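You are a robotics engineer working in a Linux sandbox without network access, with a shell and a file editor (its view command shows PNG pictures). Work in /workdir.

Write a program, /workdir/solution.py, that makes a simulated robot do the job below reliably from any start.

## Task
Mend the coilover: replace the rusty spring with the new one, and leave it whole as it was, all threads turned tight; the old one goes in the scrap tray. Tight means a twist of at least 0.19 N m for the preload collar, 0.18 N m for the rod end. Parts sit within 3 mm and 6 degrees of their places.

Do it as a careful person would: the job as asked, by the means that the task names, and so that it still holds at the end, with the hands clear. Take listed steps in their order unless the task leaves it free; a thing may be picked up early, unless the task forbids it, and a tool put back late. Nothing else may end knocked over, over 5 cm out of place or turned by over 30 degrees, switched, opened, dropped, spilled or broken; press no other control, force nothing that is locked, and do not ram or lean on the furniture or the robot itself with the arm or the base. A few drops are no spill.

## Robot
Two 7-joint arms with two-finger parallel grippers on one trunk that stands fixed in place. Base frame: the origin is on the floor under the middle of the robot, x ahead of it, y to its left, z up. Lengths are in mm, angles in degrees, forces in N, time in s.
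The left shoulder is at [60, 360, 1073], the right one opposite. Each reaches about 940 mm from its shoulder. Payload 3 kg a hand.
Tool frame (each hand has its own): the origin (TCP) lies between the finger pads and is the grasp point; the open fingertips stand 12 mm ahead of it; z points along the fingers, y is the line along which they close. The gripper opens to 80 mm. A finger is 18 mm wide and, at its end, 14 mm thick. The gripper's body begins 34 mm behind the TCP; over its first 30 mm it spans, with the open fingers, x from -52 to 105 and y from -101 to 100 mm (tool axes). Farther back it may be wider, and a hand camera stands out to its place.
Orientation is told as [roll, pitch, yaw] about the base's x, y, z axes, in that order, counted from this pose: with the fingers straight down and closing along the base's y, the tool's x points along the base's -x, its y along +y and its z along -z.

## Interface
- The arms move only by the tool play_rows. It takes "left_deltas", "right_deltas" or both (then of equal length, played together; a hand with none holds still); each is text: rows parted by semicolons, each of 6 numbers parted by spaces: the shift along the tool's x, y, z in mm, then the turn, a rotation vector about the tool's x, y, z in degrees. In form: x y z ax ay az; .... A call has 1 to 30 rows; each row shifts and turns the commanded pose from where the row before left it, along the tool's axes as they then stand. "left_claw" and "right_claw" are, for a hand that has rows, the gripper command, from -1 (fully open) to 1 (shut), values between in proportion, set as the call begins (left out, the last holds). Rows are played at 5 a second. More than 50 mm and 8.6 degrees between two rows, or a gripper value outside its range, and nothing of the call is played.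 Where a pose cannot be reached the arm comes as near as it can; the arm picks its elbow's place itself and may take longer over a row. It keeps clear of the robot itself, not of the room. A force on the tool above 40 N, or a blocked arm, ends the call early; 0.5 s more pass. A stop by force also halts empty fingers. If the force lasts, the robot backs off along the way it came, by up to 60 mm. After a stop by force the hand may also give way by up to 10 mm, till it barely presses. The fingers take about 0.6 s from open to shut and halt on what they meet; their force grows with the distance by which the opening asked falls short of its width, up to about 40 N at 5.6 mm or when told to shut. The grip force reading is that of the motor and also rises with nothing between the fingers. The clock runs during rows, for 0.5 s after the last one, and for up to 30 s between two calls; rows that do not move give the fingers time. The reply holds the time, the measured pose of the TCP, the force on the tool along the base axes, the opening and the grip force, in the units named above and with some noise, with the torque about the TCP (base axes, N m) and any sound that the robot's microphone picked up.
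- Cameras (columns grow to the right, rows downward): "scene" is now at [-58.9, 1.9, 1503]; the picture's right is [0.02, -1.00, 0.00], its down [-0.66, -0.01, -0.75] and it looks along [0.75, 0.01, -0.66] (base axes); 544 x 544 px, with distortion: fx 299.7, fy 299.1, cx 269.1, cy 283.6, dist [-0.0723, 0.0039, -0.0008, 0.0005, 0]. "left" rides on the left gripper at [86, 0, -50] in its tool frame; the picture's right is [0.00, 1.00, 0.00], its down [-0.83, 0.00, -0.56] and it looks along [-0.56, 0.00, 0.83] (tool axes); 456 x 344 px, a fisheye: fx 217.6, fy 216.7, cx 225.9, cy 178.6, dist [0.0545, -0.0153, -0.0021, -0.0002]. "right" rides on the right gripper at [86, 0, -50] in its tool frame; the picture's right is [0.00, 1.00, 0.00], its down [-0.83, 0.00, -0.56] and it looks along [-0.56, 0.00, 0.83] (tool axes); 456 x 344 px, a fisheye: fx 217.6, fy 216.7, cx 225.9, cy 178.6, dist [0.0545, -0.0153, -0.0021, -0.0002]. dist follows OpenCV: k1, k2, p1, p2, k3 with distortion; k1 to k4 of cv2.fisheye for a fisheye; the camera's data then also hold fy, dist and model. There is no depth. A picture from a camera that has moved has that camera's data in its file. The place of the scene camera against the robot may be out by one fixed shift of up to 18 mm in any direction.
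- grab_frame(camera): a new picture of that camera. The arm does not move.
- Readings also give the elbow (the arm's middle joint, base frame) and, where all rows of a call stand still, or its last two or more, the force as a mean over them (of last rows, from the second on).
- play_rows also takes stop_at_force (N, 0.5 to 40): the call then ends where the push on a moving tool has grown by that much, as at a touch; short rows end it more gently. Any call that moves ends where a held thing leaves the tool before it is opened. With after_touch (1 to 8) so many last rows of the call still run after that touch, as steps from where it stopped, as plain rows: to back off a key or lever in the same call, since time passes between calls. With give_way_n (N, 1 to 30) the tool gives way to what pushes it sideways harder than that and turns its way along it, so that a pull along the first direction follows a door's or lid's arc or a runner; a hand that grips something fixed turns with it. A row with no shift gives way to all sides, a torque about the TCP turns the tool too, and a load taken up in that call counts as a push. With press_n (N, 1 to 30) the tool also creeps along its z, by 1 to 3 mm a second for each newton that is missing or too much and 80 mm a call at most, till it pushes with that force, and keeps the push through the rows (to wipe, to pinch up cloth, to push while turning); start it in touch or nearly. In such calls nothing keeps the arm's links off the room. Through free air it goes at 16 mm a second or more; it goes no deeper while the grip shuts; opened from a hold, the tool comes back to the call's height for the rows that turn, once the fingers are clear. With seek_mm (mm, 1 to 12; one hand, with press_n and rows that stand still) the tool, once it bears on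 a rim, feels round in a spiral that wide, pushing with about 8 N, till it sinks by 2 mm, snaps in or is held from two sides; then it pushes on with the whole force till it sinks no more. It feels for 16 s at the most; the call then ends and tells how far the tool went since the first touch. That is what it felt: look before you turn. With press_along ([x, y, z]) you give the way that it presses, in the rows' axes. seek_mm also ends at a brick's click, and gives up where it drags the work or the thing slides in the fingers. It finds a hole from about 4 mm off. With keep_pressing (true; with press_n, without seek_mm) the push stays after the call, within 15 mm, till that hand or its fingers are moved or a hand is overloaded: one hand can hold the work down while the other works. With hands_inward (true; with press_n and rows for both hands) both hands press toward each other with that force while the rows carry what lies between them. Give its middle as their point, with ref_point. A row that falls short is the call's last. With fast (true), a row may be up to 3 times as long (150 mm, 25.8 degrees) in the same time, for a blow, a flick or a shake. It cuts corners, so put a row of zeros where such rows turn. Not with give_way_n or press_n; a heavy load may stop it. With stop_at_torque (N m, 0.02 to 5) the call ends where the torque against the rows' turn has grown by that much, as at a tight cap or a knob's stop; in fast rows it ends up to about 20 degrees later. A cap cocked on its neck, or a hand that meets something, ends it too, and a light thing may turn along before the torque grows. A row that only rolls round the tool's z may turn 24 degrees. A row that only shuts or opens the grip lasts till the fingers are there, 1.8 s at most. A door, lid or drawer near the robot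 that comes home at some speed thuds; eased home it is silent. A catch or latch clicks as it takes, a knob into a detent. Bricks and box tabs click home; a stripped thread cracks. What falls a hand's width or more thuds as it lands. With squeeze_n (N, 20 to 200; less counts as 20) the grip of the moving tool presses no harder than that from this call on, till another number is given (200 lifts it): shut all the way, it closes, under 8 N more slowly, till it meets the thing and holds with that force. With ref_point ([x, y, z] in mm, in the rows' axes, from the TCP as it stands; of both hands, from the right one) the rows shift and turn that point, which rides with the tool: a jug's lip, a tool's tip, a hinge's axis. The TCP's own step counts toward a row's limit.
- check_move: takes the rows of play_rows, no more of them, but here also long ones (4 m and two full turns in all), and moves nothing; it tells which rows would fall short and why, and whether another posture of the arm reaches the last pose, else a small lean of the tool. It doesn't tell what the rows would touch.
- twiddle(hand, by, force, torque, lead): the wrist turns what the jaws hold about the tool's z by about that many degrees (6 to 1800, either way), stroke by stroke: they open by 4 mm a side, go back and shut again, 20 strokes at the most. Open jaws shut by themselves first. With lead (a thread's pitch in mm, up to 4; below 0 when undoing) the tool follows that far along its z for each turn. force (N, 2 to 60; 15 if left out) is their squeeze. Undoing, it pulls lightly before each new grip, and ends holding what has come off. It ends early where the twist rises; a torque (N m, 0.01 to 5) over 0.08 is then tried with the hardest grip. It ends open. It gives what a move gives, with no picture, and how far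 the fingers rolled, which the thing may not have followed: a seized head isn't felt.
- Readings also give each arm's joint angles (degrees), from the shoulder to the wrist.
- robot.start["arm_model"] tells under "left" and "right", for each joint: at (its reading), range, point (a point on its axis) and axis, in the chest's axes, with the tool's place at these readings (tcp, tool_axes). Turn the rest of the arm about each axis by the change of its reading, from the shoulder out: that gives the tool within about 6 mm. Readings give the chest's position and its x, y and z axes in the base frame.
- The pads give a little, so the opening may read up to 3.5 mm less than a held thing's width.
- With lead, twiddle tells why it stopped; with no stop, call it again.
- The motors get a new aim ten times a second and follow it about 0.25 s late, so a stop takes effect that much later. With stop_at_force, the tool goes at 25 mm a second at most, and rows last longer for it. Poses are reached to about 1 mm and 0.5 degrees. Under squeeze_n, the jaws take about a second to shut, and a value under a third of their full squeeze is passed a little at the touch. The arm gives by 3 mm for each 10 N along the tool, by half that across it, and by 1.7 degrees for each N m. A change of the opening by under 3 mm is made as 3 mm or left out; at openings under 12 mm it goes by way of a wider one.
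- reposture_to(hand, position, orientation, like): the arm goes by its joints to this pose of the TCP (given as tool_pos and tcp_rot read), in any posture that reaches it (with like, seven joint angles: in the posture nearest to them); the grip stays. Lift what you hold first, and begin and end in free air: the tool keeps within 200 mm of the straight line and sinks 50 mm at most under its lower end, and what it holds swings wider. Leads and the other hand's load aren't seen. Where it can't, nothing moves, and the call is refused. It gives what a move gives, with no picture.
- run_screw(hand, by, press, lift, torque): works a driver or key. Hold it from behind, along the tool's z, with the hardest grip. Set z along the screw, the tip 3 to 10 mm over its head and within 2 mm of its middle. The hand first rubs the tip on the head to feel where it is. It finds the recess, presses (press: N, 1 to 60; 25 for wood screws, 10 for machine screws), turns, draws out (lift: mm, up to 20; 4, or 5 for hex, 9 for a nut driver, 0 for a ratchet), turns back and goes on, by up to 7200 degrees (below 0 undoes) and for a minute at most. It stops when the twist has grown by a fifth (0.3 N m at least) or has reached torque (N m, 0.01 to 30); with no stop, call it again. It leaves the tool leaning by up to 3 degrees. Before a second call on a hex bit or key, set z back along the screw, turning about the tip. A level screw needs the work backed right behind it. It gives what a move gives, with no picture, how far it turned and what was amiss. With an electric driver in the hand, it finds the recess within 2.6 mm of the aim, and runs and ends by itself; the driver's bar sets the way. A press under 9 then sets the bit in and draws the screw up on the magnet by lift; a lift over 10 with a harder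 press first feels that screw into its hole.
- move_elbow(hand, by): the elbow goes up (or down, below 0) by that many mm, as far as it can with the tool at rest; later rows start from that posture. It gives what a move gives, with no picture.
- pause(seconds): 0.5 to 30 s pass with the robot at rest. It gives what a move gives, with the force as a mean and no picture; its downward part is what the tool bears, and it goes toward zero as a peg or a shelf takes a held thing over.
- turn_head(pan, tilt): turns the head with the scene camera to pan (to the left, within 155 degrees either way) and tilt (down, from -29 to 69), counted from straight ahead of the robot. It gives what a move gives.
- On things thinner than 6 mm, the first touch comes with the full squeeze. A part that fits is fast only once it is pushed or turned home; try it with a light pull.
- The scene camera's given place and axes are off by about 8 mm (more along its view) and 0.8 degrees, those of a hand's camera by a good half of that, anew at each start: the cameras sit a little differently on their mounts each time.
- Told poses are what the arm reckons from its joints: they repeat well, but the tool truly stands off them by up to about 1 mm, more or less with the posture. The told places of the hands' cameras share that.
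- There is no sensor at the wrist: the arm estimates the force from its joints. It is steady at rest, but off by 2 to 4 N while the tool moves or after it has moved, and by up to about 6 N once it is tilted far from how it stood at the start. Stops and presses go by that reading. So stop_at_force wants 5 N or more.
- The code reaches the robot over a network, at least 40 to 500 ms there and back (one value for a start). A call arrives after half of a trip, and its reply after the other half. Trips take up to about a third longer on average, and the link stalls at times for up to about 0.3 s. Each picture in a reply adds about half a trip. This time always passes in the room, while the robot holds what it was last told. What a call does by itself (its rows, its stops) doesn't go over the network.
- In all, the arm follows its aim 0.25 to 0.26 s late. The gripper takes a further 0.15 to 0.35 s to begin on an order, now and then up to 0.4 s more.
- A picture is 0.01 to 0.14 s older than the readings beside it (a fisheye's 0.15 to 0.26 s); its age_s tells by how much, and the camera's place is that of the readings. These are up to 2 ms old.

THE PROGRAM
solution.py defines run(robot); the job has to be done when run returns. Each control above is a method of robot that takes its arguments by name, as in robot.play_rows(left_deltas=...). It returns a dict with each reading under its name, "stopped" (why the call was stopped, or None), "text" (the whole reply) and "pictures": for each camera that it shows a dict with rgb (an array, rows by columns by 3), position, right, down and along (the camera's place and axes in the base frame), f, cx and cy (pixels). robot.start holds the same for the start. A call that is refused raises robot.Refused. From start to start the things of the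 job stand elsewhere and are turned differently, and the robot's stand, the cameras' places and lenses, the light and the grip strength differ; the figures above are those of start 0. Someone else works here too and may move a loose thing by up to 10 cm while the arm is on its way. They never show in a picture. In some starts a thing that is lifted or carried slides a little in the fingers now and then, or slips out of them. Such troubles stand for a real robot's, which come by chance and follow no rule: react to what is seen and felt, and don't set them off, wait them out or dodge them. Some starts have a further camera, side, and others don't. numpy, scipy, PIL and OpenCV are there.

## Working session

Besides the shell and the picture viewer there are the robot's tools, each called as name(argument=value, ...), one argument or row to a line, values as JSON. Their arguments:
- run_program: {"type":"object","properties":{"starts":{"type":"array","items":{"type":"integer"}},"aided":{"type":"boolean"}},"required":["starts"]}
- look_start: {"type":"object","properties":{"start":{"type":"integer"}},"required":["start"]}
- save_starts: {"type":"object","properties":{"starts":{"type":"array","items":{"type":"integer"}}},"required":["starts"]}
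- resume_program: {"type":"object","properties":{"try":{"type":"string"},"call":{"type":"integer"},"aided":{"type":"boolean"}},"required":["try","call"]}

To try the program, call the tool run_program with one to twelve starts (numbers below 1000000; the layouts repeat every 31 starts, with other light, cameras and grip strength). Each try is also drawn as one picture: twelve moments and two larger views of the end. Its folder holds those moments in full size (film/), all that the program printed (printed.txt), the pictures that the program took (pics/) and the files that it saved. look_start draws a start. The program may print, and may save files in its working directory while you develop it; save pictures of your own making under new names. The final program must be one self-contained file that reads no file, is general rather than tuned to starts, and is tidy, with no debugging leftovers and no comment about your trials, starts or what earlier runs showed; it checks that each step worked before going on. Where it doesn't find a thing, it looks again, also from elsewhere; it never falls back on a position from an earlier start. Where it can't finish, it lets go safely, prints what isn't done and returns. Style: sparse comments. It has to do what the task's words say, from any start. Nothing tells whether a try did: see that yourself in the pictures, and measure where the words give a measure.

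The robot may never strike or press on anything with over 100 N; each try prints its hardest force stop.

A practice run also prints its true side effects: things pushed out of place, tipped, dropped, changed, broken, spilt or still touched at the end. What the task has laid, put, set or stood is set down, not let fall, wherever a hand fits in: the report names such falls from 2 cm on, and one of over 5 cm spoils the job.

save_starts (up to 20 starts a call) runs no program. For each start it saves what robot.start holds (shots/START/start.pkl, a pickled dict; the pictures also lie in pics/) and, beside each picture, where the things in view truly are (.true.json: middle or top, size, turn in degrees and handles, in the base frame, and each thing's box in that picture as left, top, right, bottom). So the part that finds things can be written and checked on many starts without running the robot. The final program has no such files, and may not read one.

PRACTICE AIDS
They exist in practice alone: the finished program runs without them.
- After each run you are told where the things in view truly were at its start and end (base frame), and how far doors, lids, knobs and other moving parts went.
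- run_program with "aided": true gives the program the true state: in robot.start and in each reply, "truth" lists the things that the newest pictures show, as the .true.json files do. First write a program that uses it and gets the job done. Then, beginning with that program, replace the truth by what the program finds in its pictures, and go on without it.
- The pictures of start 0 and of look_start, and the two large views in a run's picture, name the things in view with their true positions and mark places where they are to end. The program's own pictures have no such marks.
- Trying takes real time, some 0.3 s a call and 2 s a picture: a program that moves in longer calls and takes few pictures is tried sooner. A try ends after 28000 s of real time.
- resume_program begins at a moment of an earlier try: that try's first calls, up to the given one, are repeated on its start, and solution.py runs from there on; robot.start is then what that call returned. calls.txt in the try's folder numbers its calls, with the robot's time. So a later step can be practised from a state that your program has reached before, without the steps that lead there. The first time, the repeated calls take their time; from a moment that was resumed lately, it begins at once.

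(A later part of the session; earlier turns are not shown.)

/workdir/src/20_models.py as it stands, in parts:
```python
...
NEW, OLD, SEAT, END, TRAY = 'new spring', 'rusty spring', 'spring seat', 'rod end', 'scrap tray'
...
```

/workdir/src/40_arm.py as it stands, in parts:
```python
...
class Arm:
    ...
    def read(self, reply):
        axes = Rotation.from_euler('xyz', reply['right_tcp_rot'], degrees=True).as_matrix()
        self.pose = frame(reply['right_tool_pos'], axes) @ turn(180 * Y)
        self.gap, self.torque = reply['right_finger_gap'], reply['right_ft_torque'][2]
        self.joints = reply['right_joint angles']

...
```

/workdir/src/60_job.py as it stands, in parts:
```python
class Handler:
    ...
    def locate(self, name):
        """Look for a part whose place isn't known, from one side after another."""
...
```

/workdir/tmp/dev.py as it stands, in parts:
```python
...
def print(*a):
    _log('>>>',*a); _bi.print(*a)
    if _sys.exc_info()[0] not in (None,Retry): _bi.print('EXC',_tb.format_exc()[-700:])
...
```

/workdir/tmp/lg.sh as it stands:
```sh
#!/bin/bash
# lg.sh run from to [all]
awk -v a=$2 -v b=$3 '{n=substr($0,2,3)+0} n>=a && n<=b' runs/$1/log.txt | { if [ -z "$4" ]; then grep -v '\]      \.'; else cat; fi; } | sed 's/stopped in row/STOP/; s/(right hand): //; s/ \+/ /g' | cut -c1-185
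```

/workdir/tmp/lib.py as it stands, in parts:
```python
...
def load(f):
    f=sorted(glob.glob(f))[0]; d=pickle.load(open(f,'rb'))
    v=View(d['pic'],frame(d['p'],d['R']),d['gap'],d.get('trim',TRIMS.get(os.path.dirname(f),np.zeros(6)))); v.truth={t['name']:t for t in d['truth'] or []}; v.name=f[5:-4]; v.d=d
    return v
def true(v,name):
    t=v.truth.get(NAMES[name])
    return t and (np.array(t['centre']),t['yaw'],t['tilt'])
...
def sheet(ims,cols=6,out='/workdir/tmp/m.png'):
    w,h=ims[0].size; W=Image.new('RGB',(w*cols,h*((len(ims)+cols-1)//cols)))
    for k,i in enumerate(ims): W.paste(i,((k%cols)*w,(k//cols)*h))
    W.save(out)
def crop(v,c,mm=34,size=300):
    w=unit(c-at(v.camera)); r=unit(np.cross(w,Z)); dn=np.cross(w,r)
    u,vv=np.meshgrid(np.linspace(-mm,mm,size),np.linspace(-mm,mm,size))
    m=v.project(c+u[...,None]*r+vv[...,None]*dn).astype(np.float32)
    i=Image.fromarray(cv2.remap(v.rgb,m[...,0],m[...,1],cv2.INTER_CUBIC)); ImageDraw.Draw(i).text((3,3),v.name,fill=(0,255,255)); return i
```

run_program(
  starts=[3,6,7,8,9,12,13,14],
  aided=true,
)

```text
start 3: the program ran to its end; ended at 444 s after 303 calls; force stops 0; side effects: none; picture: runs/028_start3/film.png
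truly, at the start (base frame, mm): damper middle [808.0, -130.0, 850.0], turned -90.0 degrees; bump stop middle [808.0, -130.0, 893.0], turned -90.0 degrees; spring middle [680.0, -213.0, 793.0], turned -76.0 degrees; top spring seat middle [808.0, -130.0, 929.0], turned -90.0 degrees; preload collar middle [808.0, -130.0, 810.0], turned -90.0 degrees; rod end middle [808.0, -130.0, 960.0], turned -90.0 degrees; rusty spring middle [808.0, -130.0, 872.0], turned -90.0 degrees; scrap top [822.0, 85.0, 744.0], turned -90.0 degrees
truly, at the end (base frame, mm): damper middle [808.0, -131.0, 850.0], turned -93.0 degrees; spring guide middle [807.0, -130.0, 822.0], turned -96.0 degrees; bump stop middle [808.0, -130.0, 894.0], turned -93.0 degrees; spring middle [808.0, -130.0, 872.0], turned -75.0 degrees; top spring seat middle [808.0, -130.0, 929.0], turned -79.0 degrees; preload collar middle [808.0, -131.0, 810.0], turned -93.0 degrees; rod end middle [808.0, -131.0, 960.0], turned 88.0 degrees; rusty spring middle [811.0, 64.0, 797.0], turned -76.0 degrees; scrap top [822.0, 85.0, 744.0], turned -90.0 degrees
The coilover is mended.

start 6: the program ran to its end; ended at 909 s after 452 calls; force stops 0; side effects: none; picture: runs/028_start6/film.png
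truly, at the start (base frame, mm): damper middle [808.0, -180.0, 850.0], turned -90.0 degrees; bump stop middle [808.0, -180.0, 893.0], turned -90.0 degrees; spring middle [922.0, -318.0, 793.0], turned 36.0 degrees; top spring seat middle [808.0, -180.0, 929.0], turned -90.0 degrees; preload collar middle [808.0, -180.0, 810.0], turned -90.0 degrees; rod end middle [808.0, -180.0, 960.0], turned -90.0 degrees; rusty spring middle [808.0, -180.0, 872.0], turned -90.0 degrees; scrap top [822.0, 35.0, 744.0], turned -90.0 degrees
truly, at the end (base frame, mm): damper middle [808.0, -180.0, 850.0], turned -88.0 degrees; spring guide middle [808.0, -181.0, 822.0], turned -89.0 degrees; bump stop middle [808.0, -180.0, 894.0], turned -88.0 degrees; spring middle [977.0, -286.0, 793.0], turned 39.0 degrees; top spring seat middle [690.0, -350.0, 749.0], turned -93.0 degrees; preload collar middle [808.0, -180.0, 810.0], turned -88.0 degrees; rod end middle [629.0, -91.0, 761.0], turned -150.0 degrees; rusty spring middle [812.0, 12.0, 797.0], turned -75.0 degrees; scrap top [822.0, 35.0, 744.0], turned -90.0 degrees
Held up: the rusty spring slipped out of the fingers.
Held up: the new spring is not where it was.
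Held up: no grip on the new spring is within reach.
Held up: no grip on the new spring is within reach.
Held up: no grip on the new spring is within reach.
Held up: no grip on the new spring is within reach.
Held up: no grip on the new spring is within reach.
Held up: no grip on the new spring is within reach.
Held up: the new spring is not where it was.
Held up: the new spring is not where it was.
Held up: no grip on the new spring is within reach.
Held up: no grip on the new spring is within reach.
Held up: the new spring is nowhere to be seen.
Not done: fit the new spring; refit the spring seat; refit and tighten the rod end.

start 7: the program ran to its end; ended at 658 s after 407 calls; force stops 0; side effects: none; picture: runs/028_start7/film.png
truly, at the start (base frame, mm): damper middle [808.0, -230.0, 850.0], turned -90.0 degrees; bump stop middle [808.0, -230.0, 893.0], turned -90.0 degrees; spring middle [916.0, -349.0, 793.0], turned 55.0 degrees; top spring seat middle [808.0, -230.0, 929.0], turned -90.0 degrees; preload collar middle [808.0, -230.0, 810.0], turned -90.0 degrees; rod end middle [808.0, -230.0, 960.0], turned -90.0 degrees; rusty spring middle [808.0, -230.0, 872.0], turned -90.0 degrees; scrap top [822.0, -15.0, 744.0], turned -90.0 degrees
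truly, at the end (base frame, mm): damper middle [808.0, -230.0, 850.0], turned -93.0 degrees; bump stop middle [808.0, -230.0, 894.0], turned -92.0 degrees; spring middle [808.0, -230.0, 872.0], turned 55.0 degrees; top spring seat middle [808.0, -230.0, 929.0], turned -87.0 degrees; preload collar middle [808.0, -230.0, 810.0], turned -93.0 degrees; rod end middle [808.0, -230.0, 960.0], turned 88.0 degrees; rusty spring middle [812.0, -33.0, 797.0], turned -172.0 degrees; scrap top [822.0, -15.0, 744.0], turned -90.0 degrees
Held up: the rod end slipped out of the fingers.
Held up: the rod end slipped out of the fingers.
Held up: the rod end slipped out of the fingers.
The coilover is mended.

start 8: the program ran to its end; ended at 650 s after 422 calls; force stops 0; side effects: none; picture: runs/028_start8/film.png
truly, at the start (base frame, mm): damper middle [808.0, -180.0, 850.0], turned -90.0 degrees; spring guide middle [808.0, -180.0, 822.0], turned -89.0 degrees; bump stop middle [808.0, -180.0, 893.0], turned -90.0 degrees; spring middle [766.0, -353.0, 793.0], turned -48.0 degrees; top spring seat middle [808.0, -180.0, 929.0], turned -90.0 degrees; preload collar middle [808.0, -180.0, 810.0], turned -90.0 degrees; rod end middle [808.0, -180.0, 960.0], turned -90.0 degrees; rusty spring middle [808.0, -180.0, 872.0], turned -90.0 degrees; scrap top [822.0, 35.0, 744.0], turned -90.0 degrees
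truly, at the end (base frame, mm): damper middle [808.0, -180.0, 850.0], turned -93.0 degrees; spring guide middle [808.0, -179.0, 822.0], turned -92.0 degrees; bump stop middle [808.0, -180.0, 894.0], turned -95.0 degrees; spring middle [808.0, -179.0, 872.0], turned 51.0 degrees; top spring seat middle [808.0, -180.0, 929.0], turned -55.0 degrees; preload collar middle [808.0, -180.0, 810.0], turned -93.0 degrees; rod end middle [808.0, -180.0, 960.0], turned -93.0 degrees; rusty spring middle [812.0, 14.0, 797.0], turned -82.0 degrees; scrap top [822.0, 35.0, 744.0], turned -90.0 degrees
Held up: the new spring does not sit in its place.
Held up: the new spring does not sit in its place.
Held up: the rod end slipped out of the fingers.
The coilover is mended.

start 9: the program ran to its end; ended at 669 s after 468 calls; force stops 0; side effects: none; picture: runs/028_start9/film.png
truly, at the start (base frame, mm): damper middle [808.0, -130.0, 850.0], turned -90.0 degrees; spring guide middle [808.0, -130.0, 822.0], turned -89.0 degrees; bump stop middle [808.0, -130.0, 893.0], turned -90.0 degrees; spring middle [638.0, -201.0, 793.0], turned 82.0 degrees; top spring seat middle [808.0, -130.0, 929.0], turned -90.0 degrees; preload collar middle [808.0, -130.0, 810.0], turned -90.0 degrees; rod end middle [808.0, -130.0, 960.0], turned -90.0 degrees; rusty spring middle [808.0, -130.0, 872.0], turned -90.0 degrees; scrap top [822.0, 85.0, 744.0], turned -90.0 degrees
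truly, at the end (base frame, mm): damper middle [808.0, -130.0, 850.0], turned -93.0 degrees; spring guide middle [807.0, -130.0, 822.0], turned -93.0 degrees; bump stop middle [808.0, -130.0, 894.0], turned -89.0 degrees; spring middle [807.0, -130.0, 872.0], turned 79.0 degrees; top spring seat middle [808.0, -130.0, 929.0], turned -53.0 degrees; preload collar middle [808.0, -130.0, 810.0], turned -93.0 degrees; rod end middle [808.0, -130.0, 960.0], turned 88.0 degrees; rusty spring middle [813.0, 63.0, 797.0], turned -77.0 degrees; scrap top [822.0, 85.0, 744.0], turned -90.0 degrees
Held up: the rod end slipped out of the fingers.
Held up: the spring seat slipped out of the fingers.
Held up: the rusty spring slipped out of the fingers.
Held up: the spring seat has moved.
Held up: the spring seat has moved.
Held up: the spring seat has moved.
Held up: the rod end has moved.
Held up: the rod end has moved.
The coilover is mended.

start 12: the program ran to its end; ended at 617 s after 408 calls; force stops 0; side effects: none; picture: runs/028_start12/film.png
truly, at the start (base frame, mm): damper middle [808.0, -130.0, 850.0], turned -90.0 degrees; spring guide middle [808.0, -130.0, 822.0], turned -89.0 degrees; bump stop middle [808.0, -130.0, 893.0], turned -90.0 degrees; spring middle [697.0, -188.0, 793.0], turned 50.0 degrees; top spring seat middle [808.0, -130.0, 929.0], turned -90.0 degrees; preload collar middle [808.0, -130.0, 810.0], turned -90.0 degrees; rod end middle [808.0, -130.0, 960.0], turned -90.0 degrees; rusty spring middle [808.0, -130.0, 872.0], turned -90.0 degrees; scrap top [822.0, 85.0, 744.0], turned -90.0 degrees; scrap tray middle [822.0, 85.0, 760.0], turned -90.0 degrees
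truly, at the end (base frame, mm): damper middle [808.0, -131.0, 850.0], turned -93.0 degrees; spring guide middle [809.0, -131.0, 822.0], turned -93.0 degrees; bump stop middle [808.0, -130.0, 894.0], turned -92.0 degrees; spring middle [809.0, -130.0, 872.0], turned 47.0 degrees; top spring seat middle [808.0, -130.0, 929.0], turned 22.0 degrees; preload collar middle [808.0, -131.0, 810.0], turned -93.0 degrees; rod end middle [808.0, -131.0, 960.0], turned 88.0 degrees; rusty spring middle [814.0, 63.0, 797.0], turned -77.0 degrees; scrap top [822.0, 85.0, 744.0], turned -90.0 degrees
Held up: the rod end slipped out of the fingers.
Held up: the spring seat slipped out of the fingers.
The coilover is mended.

start 13: the program ran to its end; ended at 1243 s after 787 calls; force stops 0; side effects: none; picture: runs/028_start13/film.png
truly, at the start (base frame, mm): damper middle [808.0, -130.0, 850.0], turned -90.0 degrees; spring guide middle [808.0, -130.0, 822.0], turned -89.0 degrees; bump stop middle [808.0, -130.0, 893.0], turned -90.0 degrees; spring middle [717.0, -266.0, 793.0], turned -101.0 degrees; top spring seat middle [808.0, -130.0, 929.0], turned -90.0 degrees; preload collar middle [808.0, -130.0, 810.0], turned -90.0 degrees; rod end middle [808.0, -130.0, 960.0], turned -90.0 degrees; rusty spring middle [808.0, -130.0, 872.0], turned -90.0 degrees; scrap top [822.0, 85.0, 744.0], turned -90.0 degrees
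truly, at the end (base frame, mm): damper middle [808.0, -131.0, 850.0], turned -90.0 degrees; spring guide middle [809.0, -131.0, 822.0], turned -89.0 degrees; bump stop middle [808.0, -131.0, 894.0], turned -85.0 degrees; spring middle [717.0, -266.0, 793.0], turned -101.0 degrees; top spring seat middle [817.0, -139.0, 944.0], turned -69.0 degrees; preload collar middle [808.0, -131.0, 810.0], turned -90.0 degrees; rod end middle [630.0, -90.0, 761.0], turned -150.0 degrees; rusty spring middle [809.0, -130.0, 872.0], turned -66.0 degrees; scrap top [822.0, 85.0, 744.0], turned -90.0 degrees
Held up: the spring seat slipped out of the fingers.
Held up: the spring seat is nowhere to be seen.
Held up: the spring seat is nowhere to be seen.
Held up: the spring seat is nowhere to be seen.
Held up: the spring seat is nowhere to be seen.
Held up: the spring seat is nowhere to be seen.
Held up: the spring seat is nowhere to be seen.
Held up: the spring seat is nowhere to be seen.
Held up: the arm was stopped on its way.
Held up: the spring seat is nowhere to be seen.
Held up: the spring seat is nowhere to be seen.
Held up: the spring seat is nowhere to be seen.
Not done: take off the spring seat; put the rusty spring in the tray; fit the new spring; refit the spring seat; refit and tighten the rod end.

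start 14: the program ran to its end; ended at 1646 s after 840 calls; force stops 0; side effects: none; picture: runs/028_start14/film.png
truly, at the start (base frame, mm): damper middle [808.0, -180.0, 850.0], turned -90.0 degrees; spring guide middle [808.0, -180.0, 822.0], turned -89.0 degrees; bump stop middle [808.0, -180.0, 893.0], turned -90.0 degrees; spring middle [815.0, -340.0, 793.0], turned -133.0 degrees; top spring seat middle [808.0, -180.0, 929.0], turned -90.0 degrees; preload collar middle [808.0, -180.0, 810.0], turned -90.0 degrees; rod end middle [808.0, -180.0, 960.0], turned -90.0 degrees; rusty spring middle [808.0, -180.0, 872.0], turned -90.0 degrees; scrap top [822.0, 35.0, 744.0], turned -90.0 degrees
truly, at the end (base frame, mm): damper middle [808.0, -180.0, 850.0], turned -89.0 degrees; spring guide middle [809.0, -180.0, 822.0], turned -88.0 degrees; bump stop middle [808.0, -180.0, 894.0], turned -85.0 degrees; spring middle [815.0, -340.0, 793.0], turned -133.0 degrees; top spring seat middle [821.0, -181.0, 943.0], turned -66.0 degrees; preload collar middle [808.0, -180.0, 810.0], turned -89.0 degrees; rod end middle [638.0, -81.0, 761.0], turned -150.0 degrees; rusty spring middle [809.0, -180.0, 872.0], turned -60.0 degrees; scrap top [822.0, 35.0, 744.0], turned -90.0 degrees
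Held up: the spring seat slipped out of the fingers.
Held up: the spring seat is nowhere to be seen.
Held up: the spring seat is nowhere to be seen.
Held up: the spring seat is nowhere to be seen.
Held up: the spring seat is nowhere to be seen.
Held up: the spring seat is nowhere to be seen.
Held up: the spring seat is nowhere to be seen.
Held up: the spring seat is nowhere to be seen.
Held up: the spring seat is nowhere to be seen.
Held up: the spring seat is nowhere to be seen.
Held up: the spring seat is nowhere to be seen.
Held up: the spring seat is nowhere to be seen.
Not done: take off the spring seat; put the rusty spring in the tray; fit the new spring; refit the spring seat; refit and tighten the rod end.
```

```bash
cd /workdir; tmp/lg.sh 028_start13 104 122 all | cut -c1-150;  tmp/lg.sh 028_start14 106 122 all | cut -c1-150; cat > tmp/t8.py <<'E'
exec(open('/workdir/tmp/lib.py').read())
ims=[]
for s in (13,14):
    for f in sorted(glob.glob('runs/028_start%d/*locate.pkl'%s))[:8]:
        v=load(f); t=true(v,SEAT); print(f,t)
        if t and len(ims)<(6 if s==13 else 12): ims.append(crop(v,t[0],45,250))
sheet(ims,6)
E
python3 tmp/t8.py | head -3
```

```text
[104 172] . [809.1, -128.8, 942.8] [0.1, 0.1, 0.7] F [-1.2, -1.5, 5.6] Tz 0.05 gap 27.2 q [11 55 11 53 -9 73 20]
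[105 172] look 017_close_on
[105 172] gauge q 0.44 [ 0.6 0.4 23.4] turn [-0. 0.6 0. ] [ 808.6 -128.4 928.9] yaw -3 tilt 1 ERR [ 0.6 0.6 -0.1] (yaw -87 tilt 0)
[106 174] . [808.4, -128.6, 977.4] [0.1, 0.3, 0.8] F [0.4, -0.3, -4.2] Tz -0.16 gap 27.2 q [12 54 11 50 -9 77 20]
[108 176] . [758.6, -80.8, 993.6] [0.0, -0.3, 9.4] F [0.8, -2.8, -0.6] Tz 0.06 gap 0.0 q [ 13 43 14 67 -10 71 17] STOP 6 the held thing left the tool;
[109 177] . [758.8, -81.1, 994.1] [0.1, -0.2, 9.3] F [0.0, -2.3, -1.7] Tz 0.02 gap 0.0 q [ 13 43 14 67 -10 71 17]
[109 177] >>> Held up: the spring seat slipped out of the fingers.
[110 178] . [758.7, -81.1, 994.0] [0.1, -0.2, 9.3] F [0.0, -2.3, -1.6] Tz 0.02 gap 44.1 q [ 13 43 14 67 -10 71 17]
[111 180] . [758.7, -81.3, 1023.7] [0.1, -0.2, 9.3] F [-0.5, 0.0, -0.2] Tz 0.01 gap 44.1 q [13 42 14 64 -9 75 16]
[113 182] . [693.0, -106.0, 999.5] [-0.2, -8.1, 22.0] F [2.6, -0.6, -0.2] Tz -0.11 gap 80.0 q [ 7 24 17 100 -9 49 5]
[114 182] look 018_locate
[116 185] . [760.6, -151.3, 999.4] [0.1, -7.9, 91.7] F [0.4, 0.2, -0.6] Tz -0.06 gap 80.0 q [ -5 39 28 78 -10 65 -71]
[117 185] look 019_locate
[117 185] on_bench spring seat q 0.00 None
[119 188] . [590.7, -207.8, 1000.7] [0.2, -8.1, 15.6] F [1.0, -0.4, -1.0] Tz -0.17 gap 80.0 q [ -4 2 20 130 -1 40 1]
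[120 188] look 020_locate
[120 188] on_bench spring seat q 0.00 None
[122 192] . [653.3, -257.4, 999.3] [0.2, -7.9, 86.1] F [-0.6, -1.2, -0.1] Tz 0.09 gap 80.0 q [-12 14 21 114 4 52 -80]
[106 211] . [809.0, -180.2, 979.2] [0.0, 0.2, -0.1] F [-0.3, 0.2, -3.0] Tz -0.21 gap 26.9 q [10 49 6 58 -5 73 16]
[108 214] . [764.4, -127.5, 993.9] [-0.2, -0.2, 9.2] F [-0.5, -0.3, -0.2] Tz -0.01 gap 0.0 q [12 40 9 72 -6 69 12] STOP 6 the held thing left the tool
[109 215] . [764.5, -127.6, 994.0] [-0.1, -0.2, 9.2] F [-0.3, -0.5, -0.1] Tz -0.01 gap 0.0 q [12 40 9 72 -6 69 12]
[109 215] >>> Held up: the spring seat slipped out of the fingers.
[110 217] . [764.5, -127.6, 994.0] [-0.1, -0.2, 9.2] F [-0.4, -0.6, -0.2] Tz -0.01 gap 43.8 q [12 40 9 72 -6 69 12]
[111 219] . [764.5, -128.1, 1023.5] [-0.1, -0.2, 9.2] F [0.2, -0.6, -1.1] Tz -0.11 gap 43.8 q [12 39 9 69 -6 72 12]
[113 222] . [697.8, -149.0, 1001.2] [0.0, -7.9, 18.3] F [0.0, 0.2, -1.2] Tz -0.04 gap 80.0 q [ 8 22 11 102 -5 49 3]
[114 222] look 018_locate
[116 226] . [762.5, -197.3, 1001.1] [-0.1, -8.0, 88.2] F [-0.8, -0.8, -0.6] Tz -0.01 gap 80.0 q [ -6 35 22 82 -6 63 -73]
[117 226] look 019_locate
[117 226] on_bench spring seat q 0.00 None
[119 230] . [590.5, -254.3, 999.8] [0.0, -8.0, 11.2] F [-0.2, -1.9, 0.3] Tz 0.04 gap 80.0 q [ -2 0 14 132 0 40 0]
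[120 230] look 020_locate
[120 230] on_bench spring seat q 0.00 None
[122 235] . [649.3, -307.8, 1001.0] [0.0, -7.9, 81.4] F [-0.5, -0.5, -0.7] Tz 0.03 gap 80.0 q [-10 11 14 116 6 52 -82]
runs/028_start13/018_locate.pkl (array([ 788., -113.,  966.]), -82.0, 14)
runs/028_start13/019_locate.pkl (array([ 788., -113.,  966.]), -82.0, 14)
runs/028_start13/020_locate.pkl (array([ 788., -113.,  966.]), -82.0, 14)
```

View /workdir/tmp/m.png

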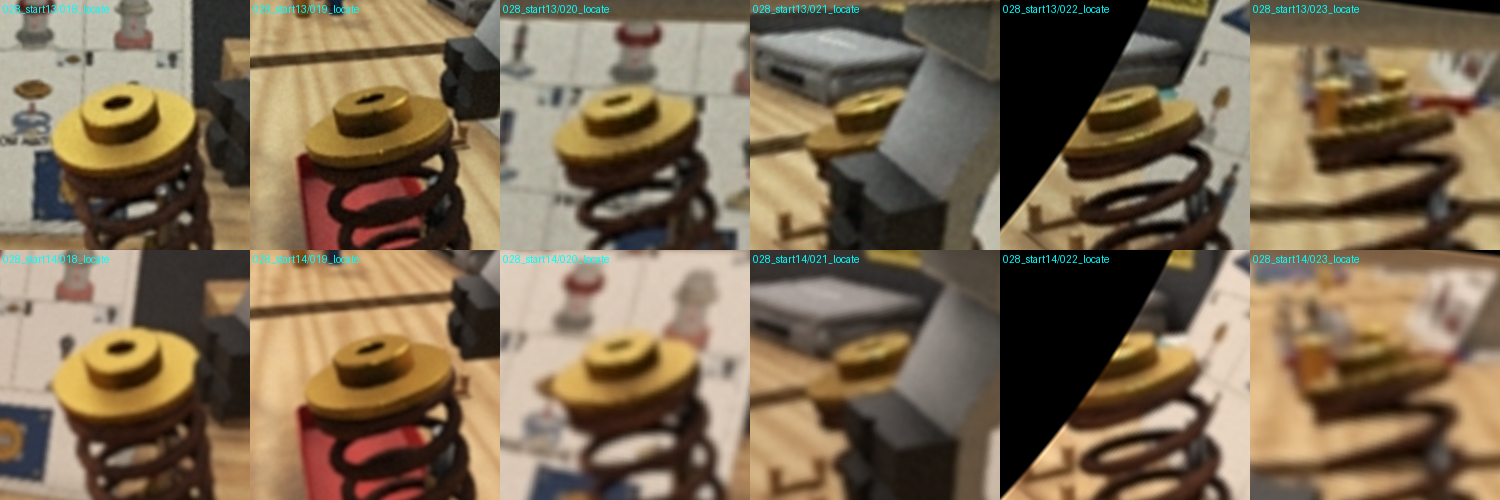

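```bash
cd /workdir; for r in 027_start10 028_start6 028_start7 028_start8 028_start9 028_start12; do echo == $r; grep -B6 "slipped" runs/$r/log.txt | grep '  \. \|>>>' | sed 's/stopped in row/STOP/; s/(right hand): //; s/ \+/ /g; s/ q \[[^]]*\]//' | cut -c1-125; done
```

```text
== 027_start10
[108 174] . [807.1, -129.6, 981.8] [-0.2, 0.3, 0.2] F [-0.4, 0.4, -0.3] Tz -0.03 gap 27.0
[110 179] . [619.9, 50.4, 993.6] [0.0, 0.1, 33.8] F [-0.7, 0.4, -1.9] Tz 0.05 gap 27.0
[112 182] . [620.1, 50.8, 842.6] [0.1, -0.4, 33.8] F [-0.5, -0.1, -0.4] Tz 0.02 gap 0.0 heard: thud STOP 10 the held thing le
[113 182] . [620.2, 50.5, 842.4] [0.1, -0.4, 33.8] F [-0.3, -0.1, -0.7] Tz -0.01 gap 0.0
[113 182] >>> Held up: the spring seat slipped out of the fingers.
[249 371] . [632.1, -89.5, 771.7] [0.1, 0.0, 33.1] F [-0.6, 0.4, 0.6] Tz 0.12 gap 11.0
[251 373] . [631.8, -89.2, 796.2] [0.1, 0.0, 33.1] F [-0.6, 1.4, -1.9] Tz -0.04 gap 11.0
[253 374] . [631.6, -88.6, 852.3] [0.1, 0.0, 33.1] F [-0.4, 1.0, -1.2] Tz 0.07 gap 0.0 STOP 4 the held thing left the tool; t
[254 375] . [631.7, -88.7, 852.4] [0.1, 0.0, 33.1] F [-0.7, 0.9, -0.8] Tz 0.09 gap 0.0
[254 375] >>> Held up: the rod end slipped out of the fingers.
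== 028_start6
[132 251] . [804.2, -185.9, 933.1] [0.5, -57.0, 59.2] F [-2.8, -0.7, -4.3] Tz -0.38 gap 52.7
[134 254] . [803.9, -185.7, 998.0] [0.5, -57.0, 59.5] F [-0.9, -0.3, -1.2] Tz -0.4 gap 0.0 STOP 7 the held thing left the too
[135 255] . [804.2, -185.7, 998.2] [0.5, -57.0, 59.5] F [-0.6, -0.5, -0.4] Tz -0.28 gap 0.0
[135 255] >>> Held up: the rusty spring slipped out of the fingers.
== 028_start7
[ 93 166] . [690.0, -399.6, 1001.0] [-0.2, -0.1, 0.3] F [0.0, -2.2, 0.7] Tz 0.04 gap 10.9
[ 95 168] . [690.4, -399.7, 920.7] [-0.2, 0.0, -0.2] F [0.2, -0.7, 1.8] Tz 0.4 gap 0.0 heard: thud STOP 6 the held thing left
[ 96 169] . [690.4, -399.6, 920.7] [-0.2, 0.0, -0.2] F [-0.7, -0.5, 1.6] Tz 0.37 gap 0.0
[ 96 169] >>> Held up: the rod end slipped out of the fingers.
[208 345] . [725.8, -414.4, 755.2] [0.0, -32.3, 153.8] F [-1.0, 0.7, 3.4] Tz 0.36 gap 10.9
[210 347] . [725.4, -414.0, 779.8] [0.0, -32.3, 153.9] F [-1.2, -0.8, -0.2] Tz 0.11 gap 10.9
[212 349] . [725.7, -414.4, 873.8] [-0.1, -32.1, 153.8] F [0.6, -1.4, -0.1] Tz 0.22 gap 0.0 STOP 7 the held thing left the to
[213 350] . [725.6, -414.3, 873.6] [0.0, -32.3, 153.9] F [-0.9, -0.4, 0.0] Tz 0.29 gap 0.0
[213 350] >>> Held up: the rod end slipped out of the fingers.
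[235 387] . [744.8, -362.3, 752.6] [0.0, 0.3, 45.5] F [-1.1, -1.2, 2.8] Tz 0.53 gap 24.7
[237 389] . [744.6, -362.5, 777.8] [0.0, 0.2, 45.5] F [-0.7, -1.9, -0.7] Tz 0.42 gap 24.7
[239 391] . [741.8, -364.8, 883.3] [-0.1, 0.1, 52.2] F [-0.3, 0.3, -0.1] Tz 0.4 gap 0.0 heard: thud STOP 8 the held thing lef
[240 392] . [741.8, -365.1, 883.3] [-0.1, 0.2, 52.1] F [-0.3, 0.0, 0.0] Tz 0.42 gap 0.0
[240 392] >>> Held up: the rod end slipped out of the fingers.
== 028_start8
[258 411] . [630.3, -88.4, 771.1] [-0.5, -0.1, 32.3] F [-0.2, 0.7, 2.4] Tz 0.0 gap 11.0
[260 413] . [630.5, -88.5, 795.9] [-0.5, -0.1, 32.3] F [-1.5, 1.0, 0.4] Tz 0.0 gap 11.0
[262 415] . [630.9, -88.8, 905.3] [-0.2, -0.1, 32.3] F [-0.8, 0.8, 1.9] Tz 0.05 gap 0.0 heard: thud STOP 7 the held thing lef
[263 416] . [630.9, -88.8, 905.1] [-0.2, 0.1, 32.3] F [-0.3, 1.2, 1.0] Tz 0.03 gap 0.0
[263 416] >>> Held up: the rod end slipped out of the fingers.
== 028_start9
[ 86 147] . [806.2, -130.5, 989.0] [-0.4, -0.4, -145.2] F [0.4, 1.3, -1.5] Tz -0.14 gap 10.9
[ 88 149] . [772.7, -111.1, 999.5] [0.0, -0.4, 179.4] F [1.1, -0.3, 0.9] Tz -0.07 gap 0.0 heard: thud STOP 6 the held thing l
[ 89 150] . [772.9, -111.1, 999.4] [0.0, -0.5, 179.4] F [0.4, -0.5, 0.3] Tz -0.02 gap 0.0
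[ 89 150] >>> Held up: the rod end slipped out of the fingers.
[114 184] . [807.0, -129.6, 980.2] [0.3, 0.3, 0.3] F [0.9, 0.5, -1.0] Tz -0.1 gap 26.9
[116 188] . [729.8, -310.0, 992.6] [-0.1, 0.1, 0.0] F [0.0, 0.3, -0.5] Tz -0.03 gap 26.9
[118 190] . [731.4, -309.5, 847.8] [0.0, -0.2, 0.0] F [0.7, 0.3, 2.3] Tz 0.11 gap 0.0 heard: thud STOP 10 the held thing left
[119 191] . [731.4, -309.4, 848.1] [0.0, -0.3, 0.0] F [-0.4, 0.2, 1.4] Tz 0.08 gap 0.0
[119 191] >>> Held up: the spring seat slipped out of the fingers.
[147 226] . [799.8, -125.6, 930.2] [0.4, -57.1, -30.3] F [-3.4, 0.2, -4.7] Tz -0.19 gap 52.5
[149 228] . [800.3, -126.1, 1002.1] [0.4, -57.1, -30.2] F [-1.3, -0.4, -2.1] Tz -0.24 gap 41.3 STOP 8 the held thing left the
[150 229] . [800.6, -126.0, 1001.9] [0.4, -57.1, -30.2] F [-2.4, 1.6, -0.6] Tz -0.35 gap 0.0
[150 229] >>> Held up: the rusty spring slipped out of the fingers.
== 028_start12
[ 86 147] . [807.0, -131.0, 988.9] [-0.4, -0.4, -145.0] F [-0.7, 0.5, -0.5] Tz -0.22 gap 10.9
[ 88 152] . [656.2, -54.5, 1001.9] [0.1, 0.1, 57.8] F [-1.0, 0.0, 0.1] Tz 0.11 gap 0.0 heard: thud STOP 22 the held thing lef
[ 89 153] . [655.9, -54.2, 1002.1] [0.1, 0.1, 57.9] F [-0.2, 0.4, -0.1] Tz 0.06 gap 0.0
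[ 89 153] >>> Held up: the rod end slipped out of the fingers.
[185 285] . [700.3, -330.3, 762.4] [0.2, -0.1, 0.5] F [0.8, -0.3, 1.5] Tz 0.0 gap 25.1
[187 287] . [700.1, -330.4, 787.9] [0.2, -0.1, 0.5] F [0.1, -0.9, -0.2] Tz -0.04 gap 25.1
[189 292] . [743.4, -248.8, 993.8] [0.1, -0.1, 17.6] F [0.0, 0.0, 0.8] Tz 0.08 gap 0.0 heard: thud STOP 20 the held thing lef
[190 292] . [743.3, -249.1, 993.6] [0.2, -0.1, 17.6] F [0.4, 0.6, 0.3] Tz 0.13 gap 0.0
[190 292] >>> Held up: the spring seat slipped out of the fingers.
```

```bash
cd /workdir; tmp/lg.sh 028_start14 98 106 all | cut -c1-130;  tmp/lg.sh 028_start13 100 104 all | cut -c1-130; cat > tmp/t8.py <<'E'
exec(open('/workdir/tmp/lib.py').read())
for s in (13,14):
    last=None
    for f in sorted(glob.glob('runs/028_start%d/*.pkl'%s))[6:]:
        d=pickle.load(open(f,'rb')); t={t['name']:t for t in d['truth']}
        if all(k in t for k in ('top spring seat','rusty spring')):
            c=[(t[k]['centre'],t[k]['yaw'],t[k]['tilt']) for k in ('top spring seat','rusty spring')]
            if c!=last: print(f[5:],c)
            last=c
E
python3 tmp/t8.py | head -40; for r in runs/027* runs/028*; do grep -A12 "close_on spring seat" $r/log.txt | grep -m1 "gap 2[5-8]" | cut -c1-110; done
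```

```text
[ 98 198] look 015_confirm
[ 98 198] on_axis spring seat q 0.30 [ 809.4 -179.9 930.4] yaw 3 tilt 0 ERR [1.4 0.1 1.4] (yaw -87 tilt 0)
[ 99 200] . [809.1, -179.9, 982.8] [-0.1, 0.1, 0.3] F [-0.4, 0.0, 0.0] Tz -0.01 gap 44.2 q [10 49 7 58 -5 74 15]
[100 203] . [809.1, -179.8, 947.9] [-0.1, 0.1, 0.3] F [-0.6, 0.0, 0.6] Tz 0.08 gap 44.2 q [10 50 6 61 -5 70 16]
[101 203] look 016_confirm
[101 203] on_axis spring seat q 0.43 [ 808.9 -179.7 930.6] yaw 2 tilt 0 ERR [0.9 0.3 1.6] (yaw -87 tilt 0)
[102 205] . [808.9, -179.9, 946.8] [0.2, -0.2, 0.0] F [-0.5, 0.0, 0.2] Tz 0.05 gap 44.2 q [10 50 6 62 -5 69 16]
[103 207] . [809.1, -180.0, 943.1] [0.0, -0.3, -0.1] F [-0.6, -0.8, 2.9] Tz 0.12 gap 44.2 q [10 50 6 62 -5 68 16]
[104 209] . [809.5, -180.2, 943.1] [0.0, 0.0, -0.1] F [-1.7, -1.4, 5.6] Tz 0.04 gap 26.9 q [10 50 6 61 -5 69 16]
[105 209] look 017_close_on
[105 209] gauge q 0.36 [-0.1 0.7 22.7] turn [ 0. -0.1 -0. ] [ 809.5 -179.5 929.9] yaw 2 tilt 0 ERR [ 0.5 -0.5 0.9] (yaw -87 tilt 0
[106 211] . [809.0, -180.2, 979.2] [0.0, 0.2, -0.1] F [-0.3, 0.2, -3.0] Tz -0.21 gap 26.9 q [10 49 6 58 -5 73 16]
[100 168] . [808.1, -129.7, 946.7] [-0.4, 0.2, 0.2] F [-0.4, -1.1, 1.0] Tz 0.02 gap 44.1 q [ 12 55 11 53 -10 73 20]
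[101 168] look 016_confirm
[101 168] on_axis spring seat q 0.45 [ 808.3 -128.7 929. ] yaw -4 tilt 0 ERR [0.3 1.3 0. ] (yaw -87 tilt 0)
[102 170] . [808.0, -128.9, 945.6] [0.0, -0.4, 0.2] F [-0.6, -1.2, 0.1] Tz 0.07 gap 44.1 q [ 11 54 11 55 -10 72 20]
[103 171] . [808.4, -128.9, 942.4] [0.0, 0.0, 0.7] F [0.0, -0.9, 4.8] Tz 0.13 gap 44.1 q [ 11 55 11 54 -10 72 20]
[104 172] . [809.1, -128.8, 942.8] [0.1, 0.1, 0.7] F [-1.2, -1.5, 5.6] Tz 0.05 gap 27.2 q [11 55 11 53 -9 73 20]
028_start13/007_add_view.pkl [([808.0, -130.0, 929.0], -90.0, 0), ([808.0, -130.0, 872.0], -90.0, 0)]
028_start13/009_is_caught.pkl [([810.0, -129.0, 930.0], -87.0, 1), ([809.0, -129.0, 873.0], -87.0, 1)]
028_start13/010_is_caught.pkl [([808.0, -130.0, 929.0], -87.0, 0), ([808.0, -130.0, 872.0], -87.0, 0)]
028_start13/017_close_on.pkl [([808.0, -129.0, 929.0], -87.0, 0), ([808.0, -130.0, 872.0], -87.0, 0)]
028_start13/018_locate.pkl [([788.0, -113.0, 966.0], -82.0, 14), ([799.0, -123.0, 911.0], -82.0, 14)]
028_start13/057_watch_out.pkl [([817.0, -139.0, 944.0], -69.0, 44), ([809.0, -130.0, 872.0], -66.0, 0)]
028_start14/007_add_view.pkl [([808.0, -180.0, 929.0], -90.0, 0), ([808.0, -180.0, 872.0], -90.0, 0)]
028_start14/009_is_caught.pkl [([810.0, -180.0, 930.0], -87.0, 1), ([809.0, -180.0, 873.0], -87.0, 1)]
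028_start14/010_is_caught.pkl [([808.0, -180.0, 929.0], -87.0, 0), ([808.0, -180.0, 872.0], -88.0, 0)]
028_start14/017_close_on.pkl [([809.0, -179.0, 929.0], -87.0, 0), ([808.0, -180.0, 872.0], -87.0, 0)]
028_start14/018_locate.pkl [([788.0, -163.0, 966.0], -75.0, 15), ([800.0, -173.0, 911.0], -75.0, 15)]
028_start14/057_watch_out.pkl [([821.0, -181.0, 943.0], -66.0, 43), ([809.0, -180.0, 872.0], -60.0, 0)]
[104   192]      . [807.8, -129.5, 943.3] [-0.1, 0.1, 0.2] F [-0.4, 0.2, 7.0] Tz 0.0 gap 27.0 q [14 54  7 54 -
[106   172]      . [807.0, -129.3, 942.7] [-0.1, 0.3, 0.2] F [-0.5, 0.0, -0.7] Tz 0.04 gap 27.0 q [11 55 11 54
[104   183]      . [808.5, -130.9, 942.5] [0.3, -0.3, 0.0] F [-1.0, -0.4, 8.7] Tz 0.13 gap 27.0 q [ 11  54  11
[104   169]      . [807.3, -129.6, 941.3] [0.0, -0.5, -0.4] F [-1.0, 0.5, 5.7] Tz 0.1 gap 27.1 q [11 54 10 56 
[105   181]      . [808.2, -128.9, 942.1] [0.0, -0.2, -0.2] F [0.4, -1.5, 5.5] Tz 0.12 gap 27.0 q [13 54  8 54
[104   203]      . [809.1, -179.5, 942.6] [0.2, 0.1, 1.1] F [0.9, -0.4, 5.0] Tz -0.05 gap 26.9 q [  6  51  12 
[112   182]      . [808.4, -130.3, 943.1] [-0.3, 0.0, -0.1] F [0.0, -0.2, 1.8] Tz -0.07 gap 27.1 q [16 54  3 5
[104   172]      . [809.1, -128.8, 942.8] [0.1, 0.1, 0.7] F [-1.2, -1.5, 5.6] Tz 0.05 gap 27.2 q [11 55 11 53 
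[104   209]      . [809.5, -180.2, 943.1] [0.0, 0.0, -0.1] F [-1.7, -1.4, 5.6] Tz 0.04 gap 26.9 q [10 50  6 61
[109   171]      . [807.6, -129.8, 941.9] [-0.1, -0.4, 0.0] F [-0.4, 1.4, 6.3] Tz -0.01 gap 27.1 q [11 54 11 5
[106   205]      . [808.9, -179.4, 942.2] [0.1, -0.2, 0.1] F [0.9, -0.5, -0.1] Tz -0.04 gap 26.9 q [ 7 50 11 6
[119   200]      . [807.0, -228.8, 944.0] [0.0, -0.2, -0.5] F [-0.1, -1.2, 3.8] Tz 0.33 gap 27.0 q [13 46 -4 6
[105   177]      . [806.7, -180.3, 942.5] [0.1, -0.2, -0.2] F [-0.8, 1.0, 1.4] Tz 0.0 gap 27.0 q [10 49  6 63 
[112   182]      . [806.7, -129.6, 942.1] [0.3, 0.3, 0.3] F [-0.5, -0.3, 0.4] Tz 0.06 gap 26.9 q [12 54 10 55 
```

```bash
cd /workdir; ls; ls runs | tail -20; wc -l src/*.py
```

```text
pics
runs
shots
solution.py
src
start0
tmp
021_start2
022_start2
023_start2
024_start2
025_start2
026_start2
027_start0
027_start10
027_start11
027_start3
027_start5
027_start6
028_start12
028_start13
028_start14
028_start3
028_start6
028_start7
028_start8
028_start9
   89 src/10_geometry.py
   72 src/20_models.py
  233 src/30_vision.py
  123 src/40_arm.py
  104 src/50_bench.py
  340 src/60_job.py
  357 src/70_steps.py
 1318 total
```

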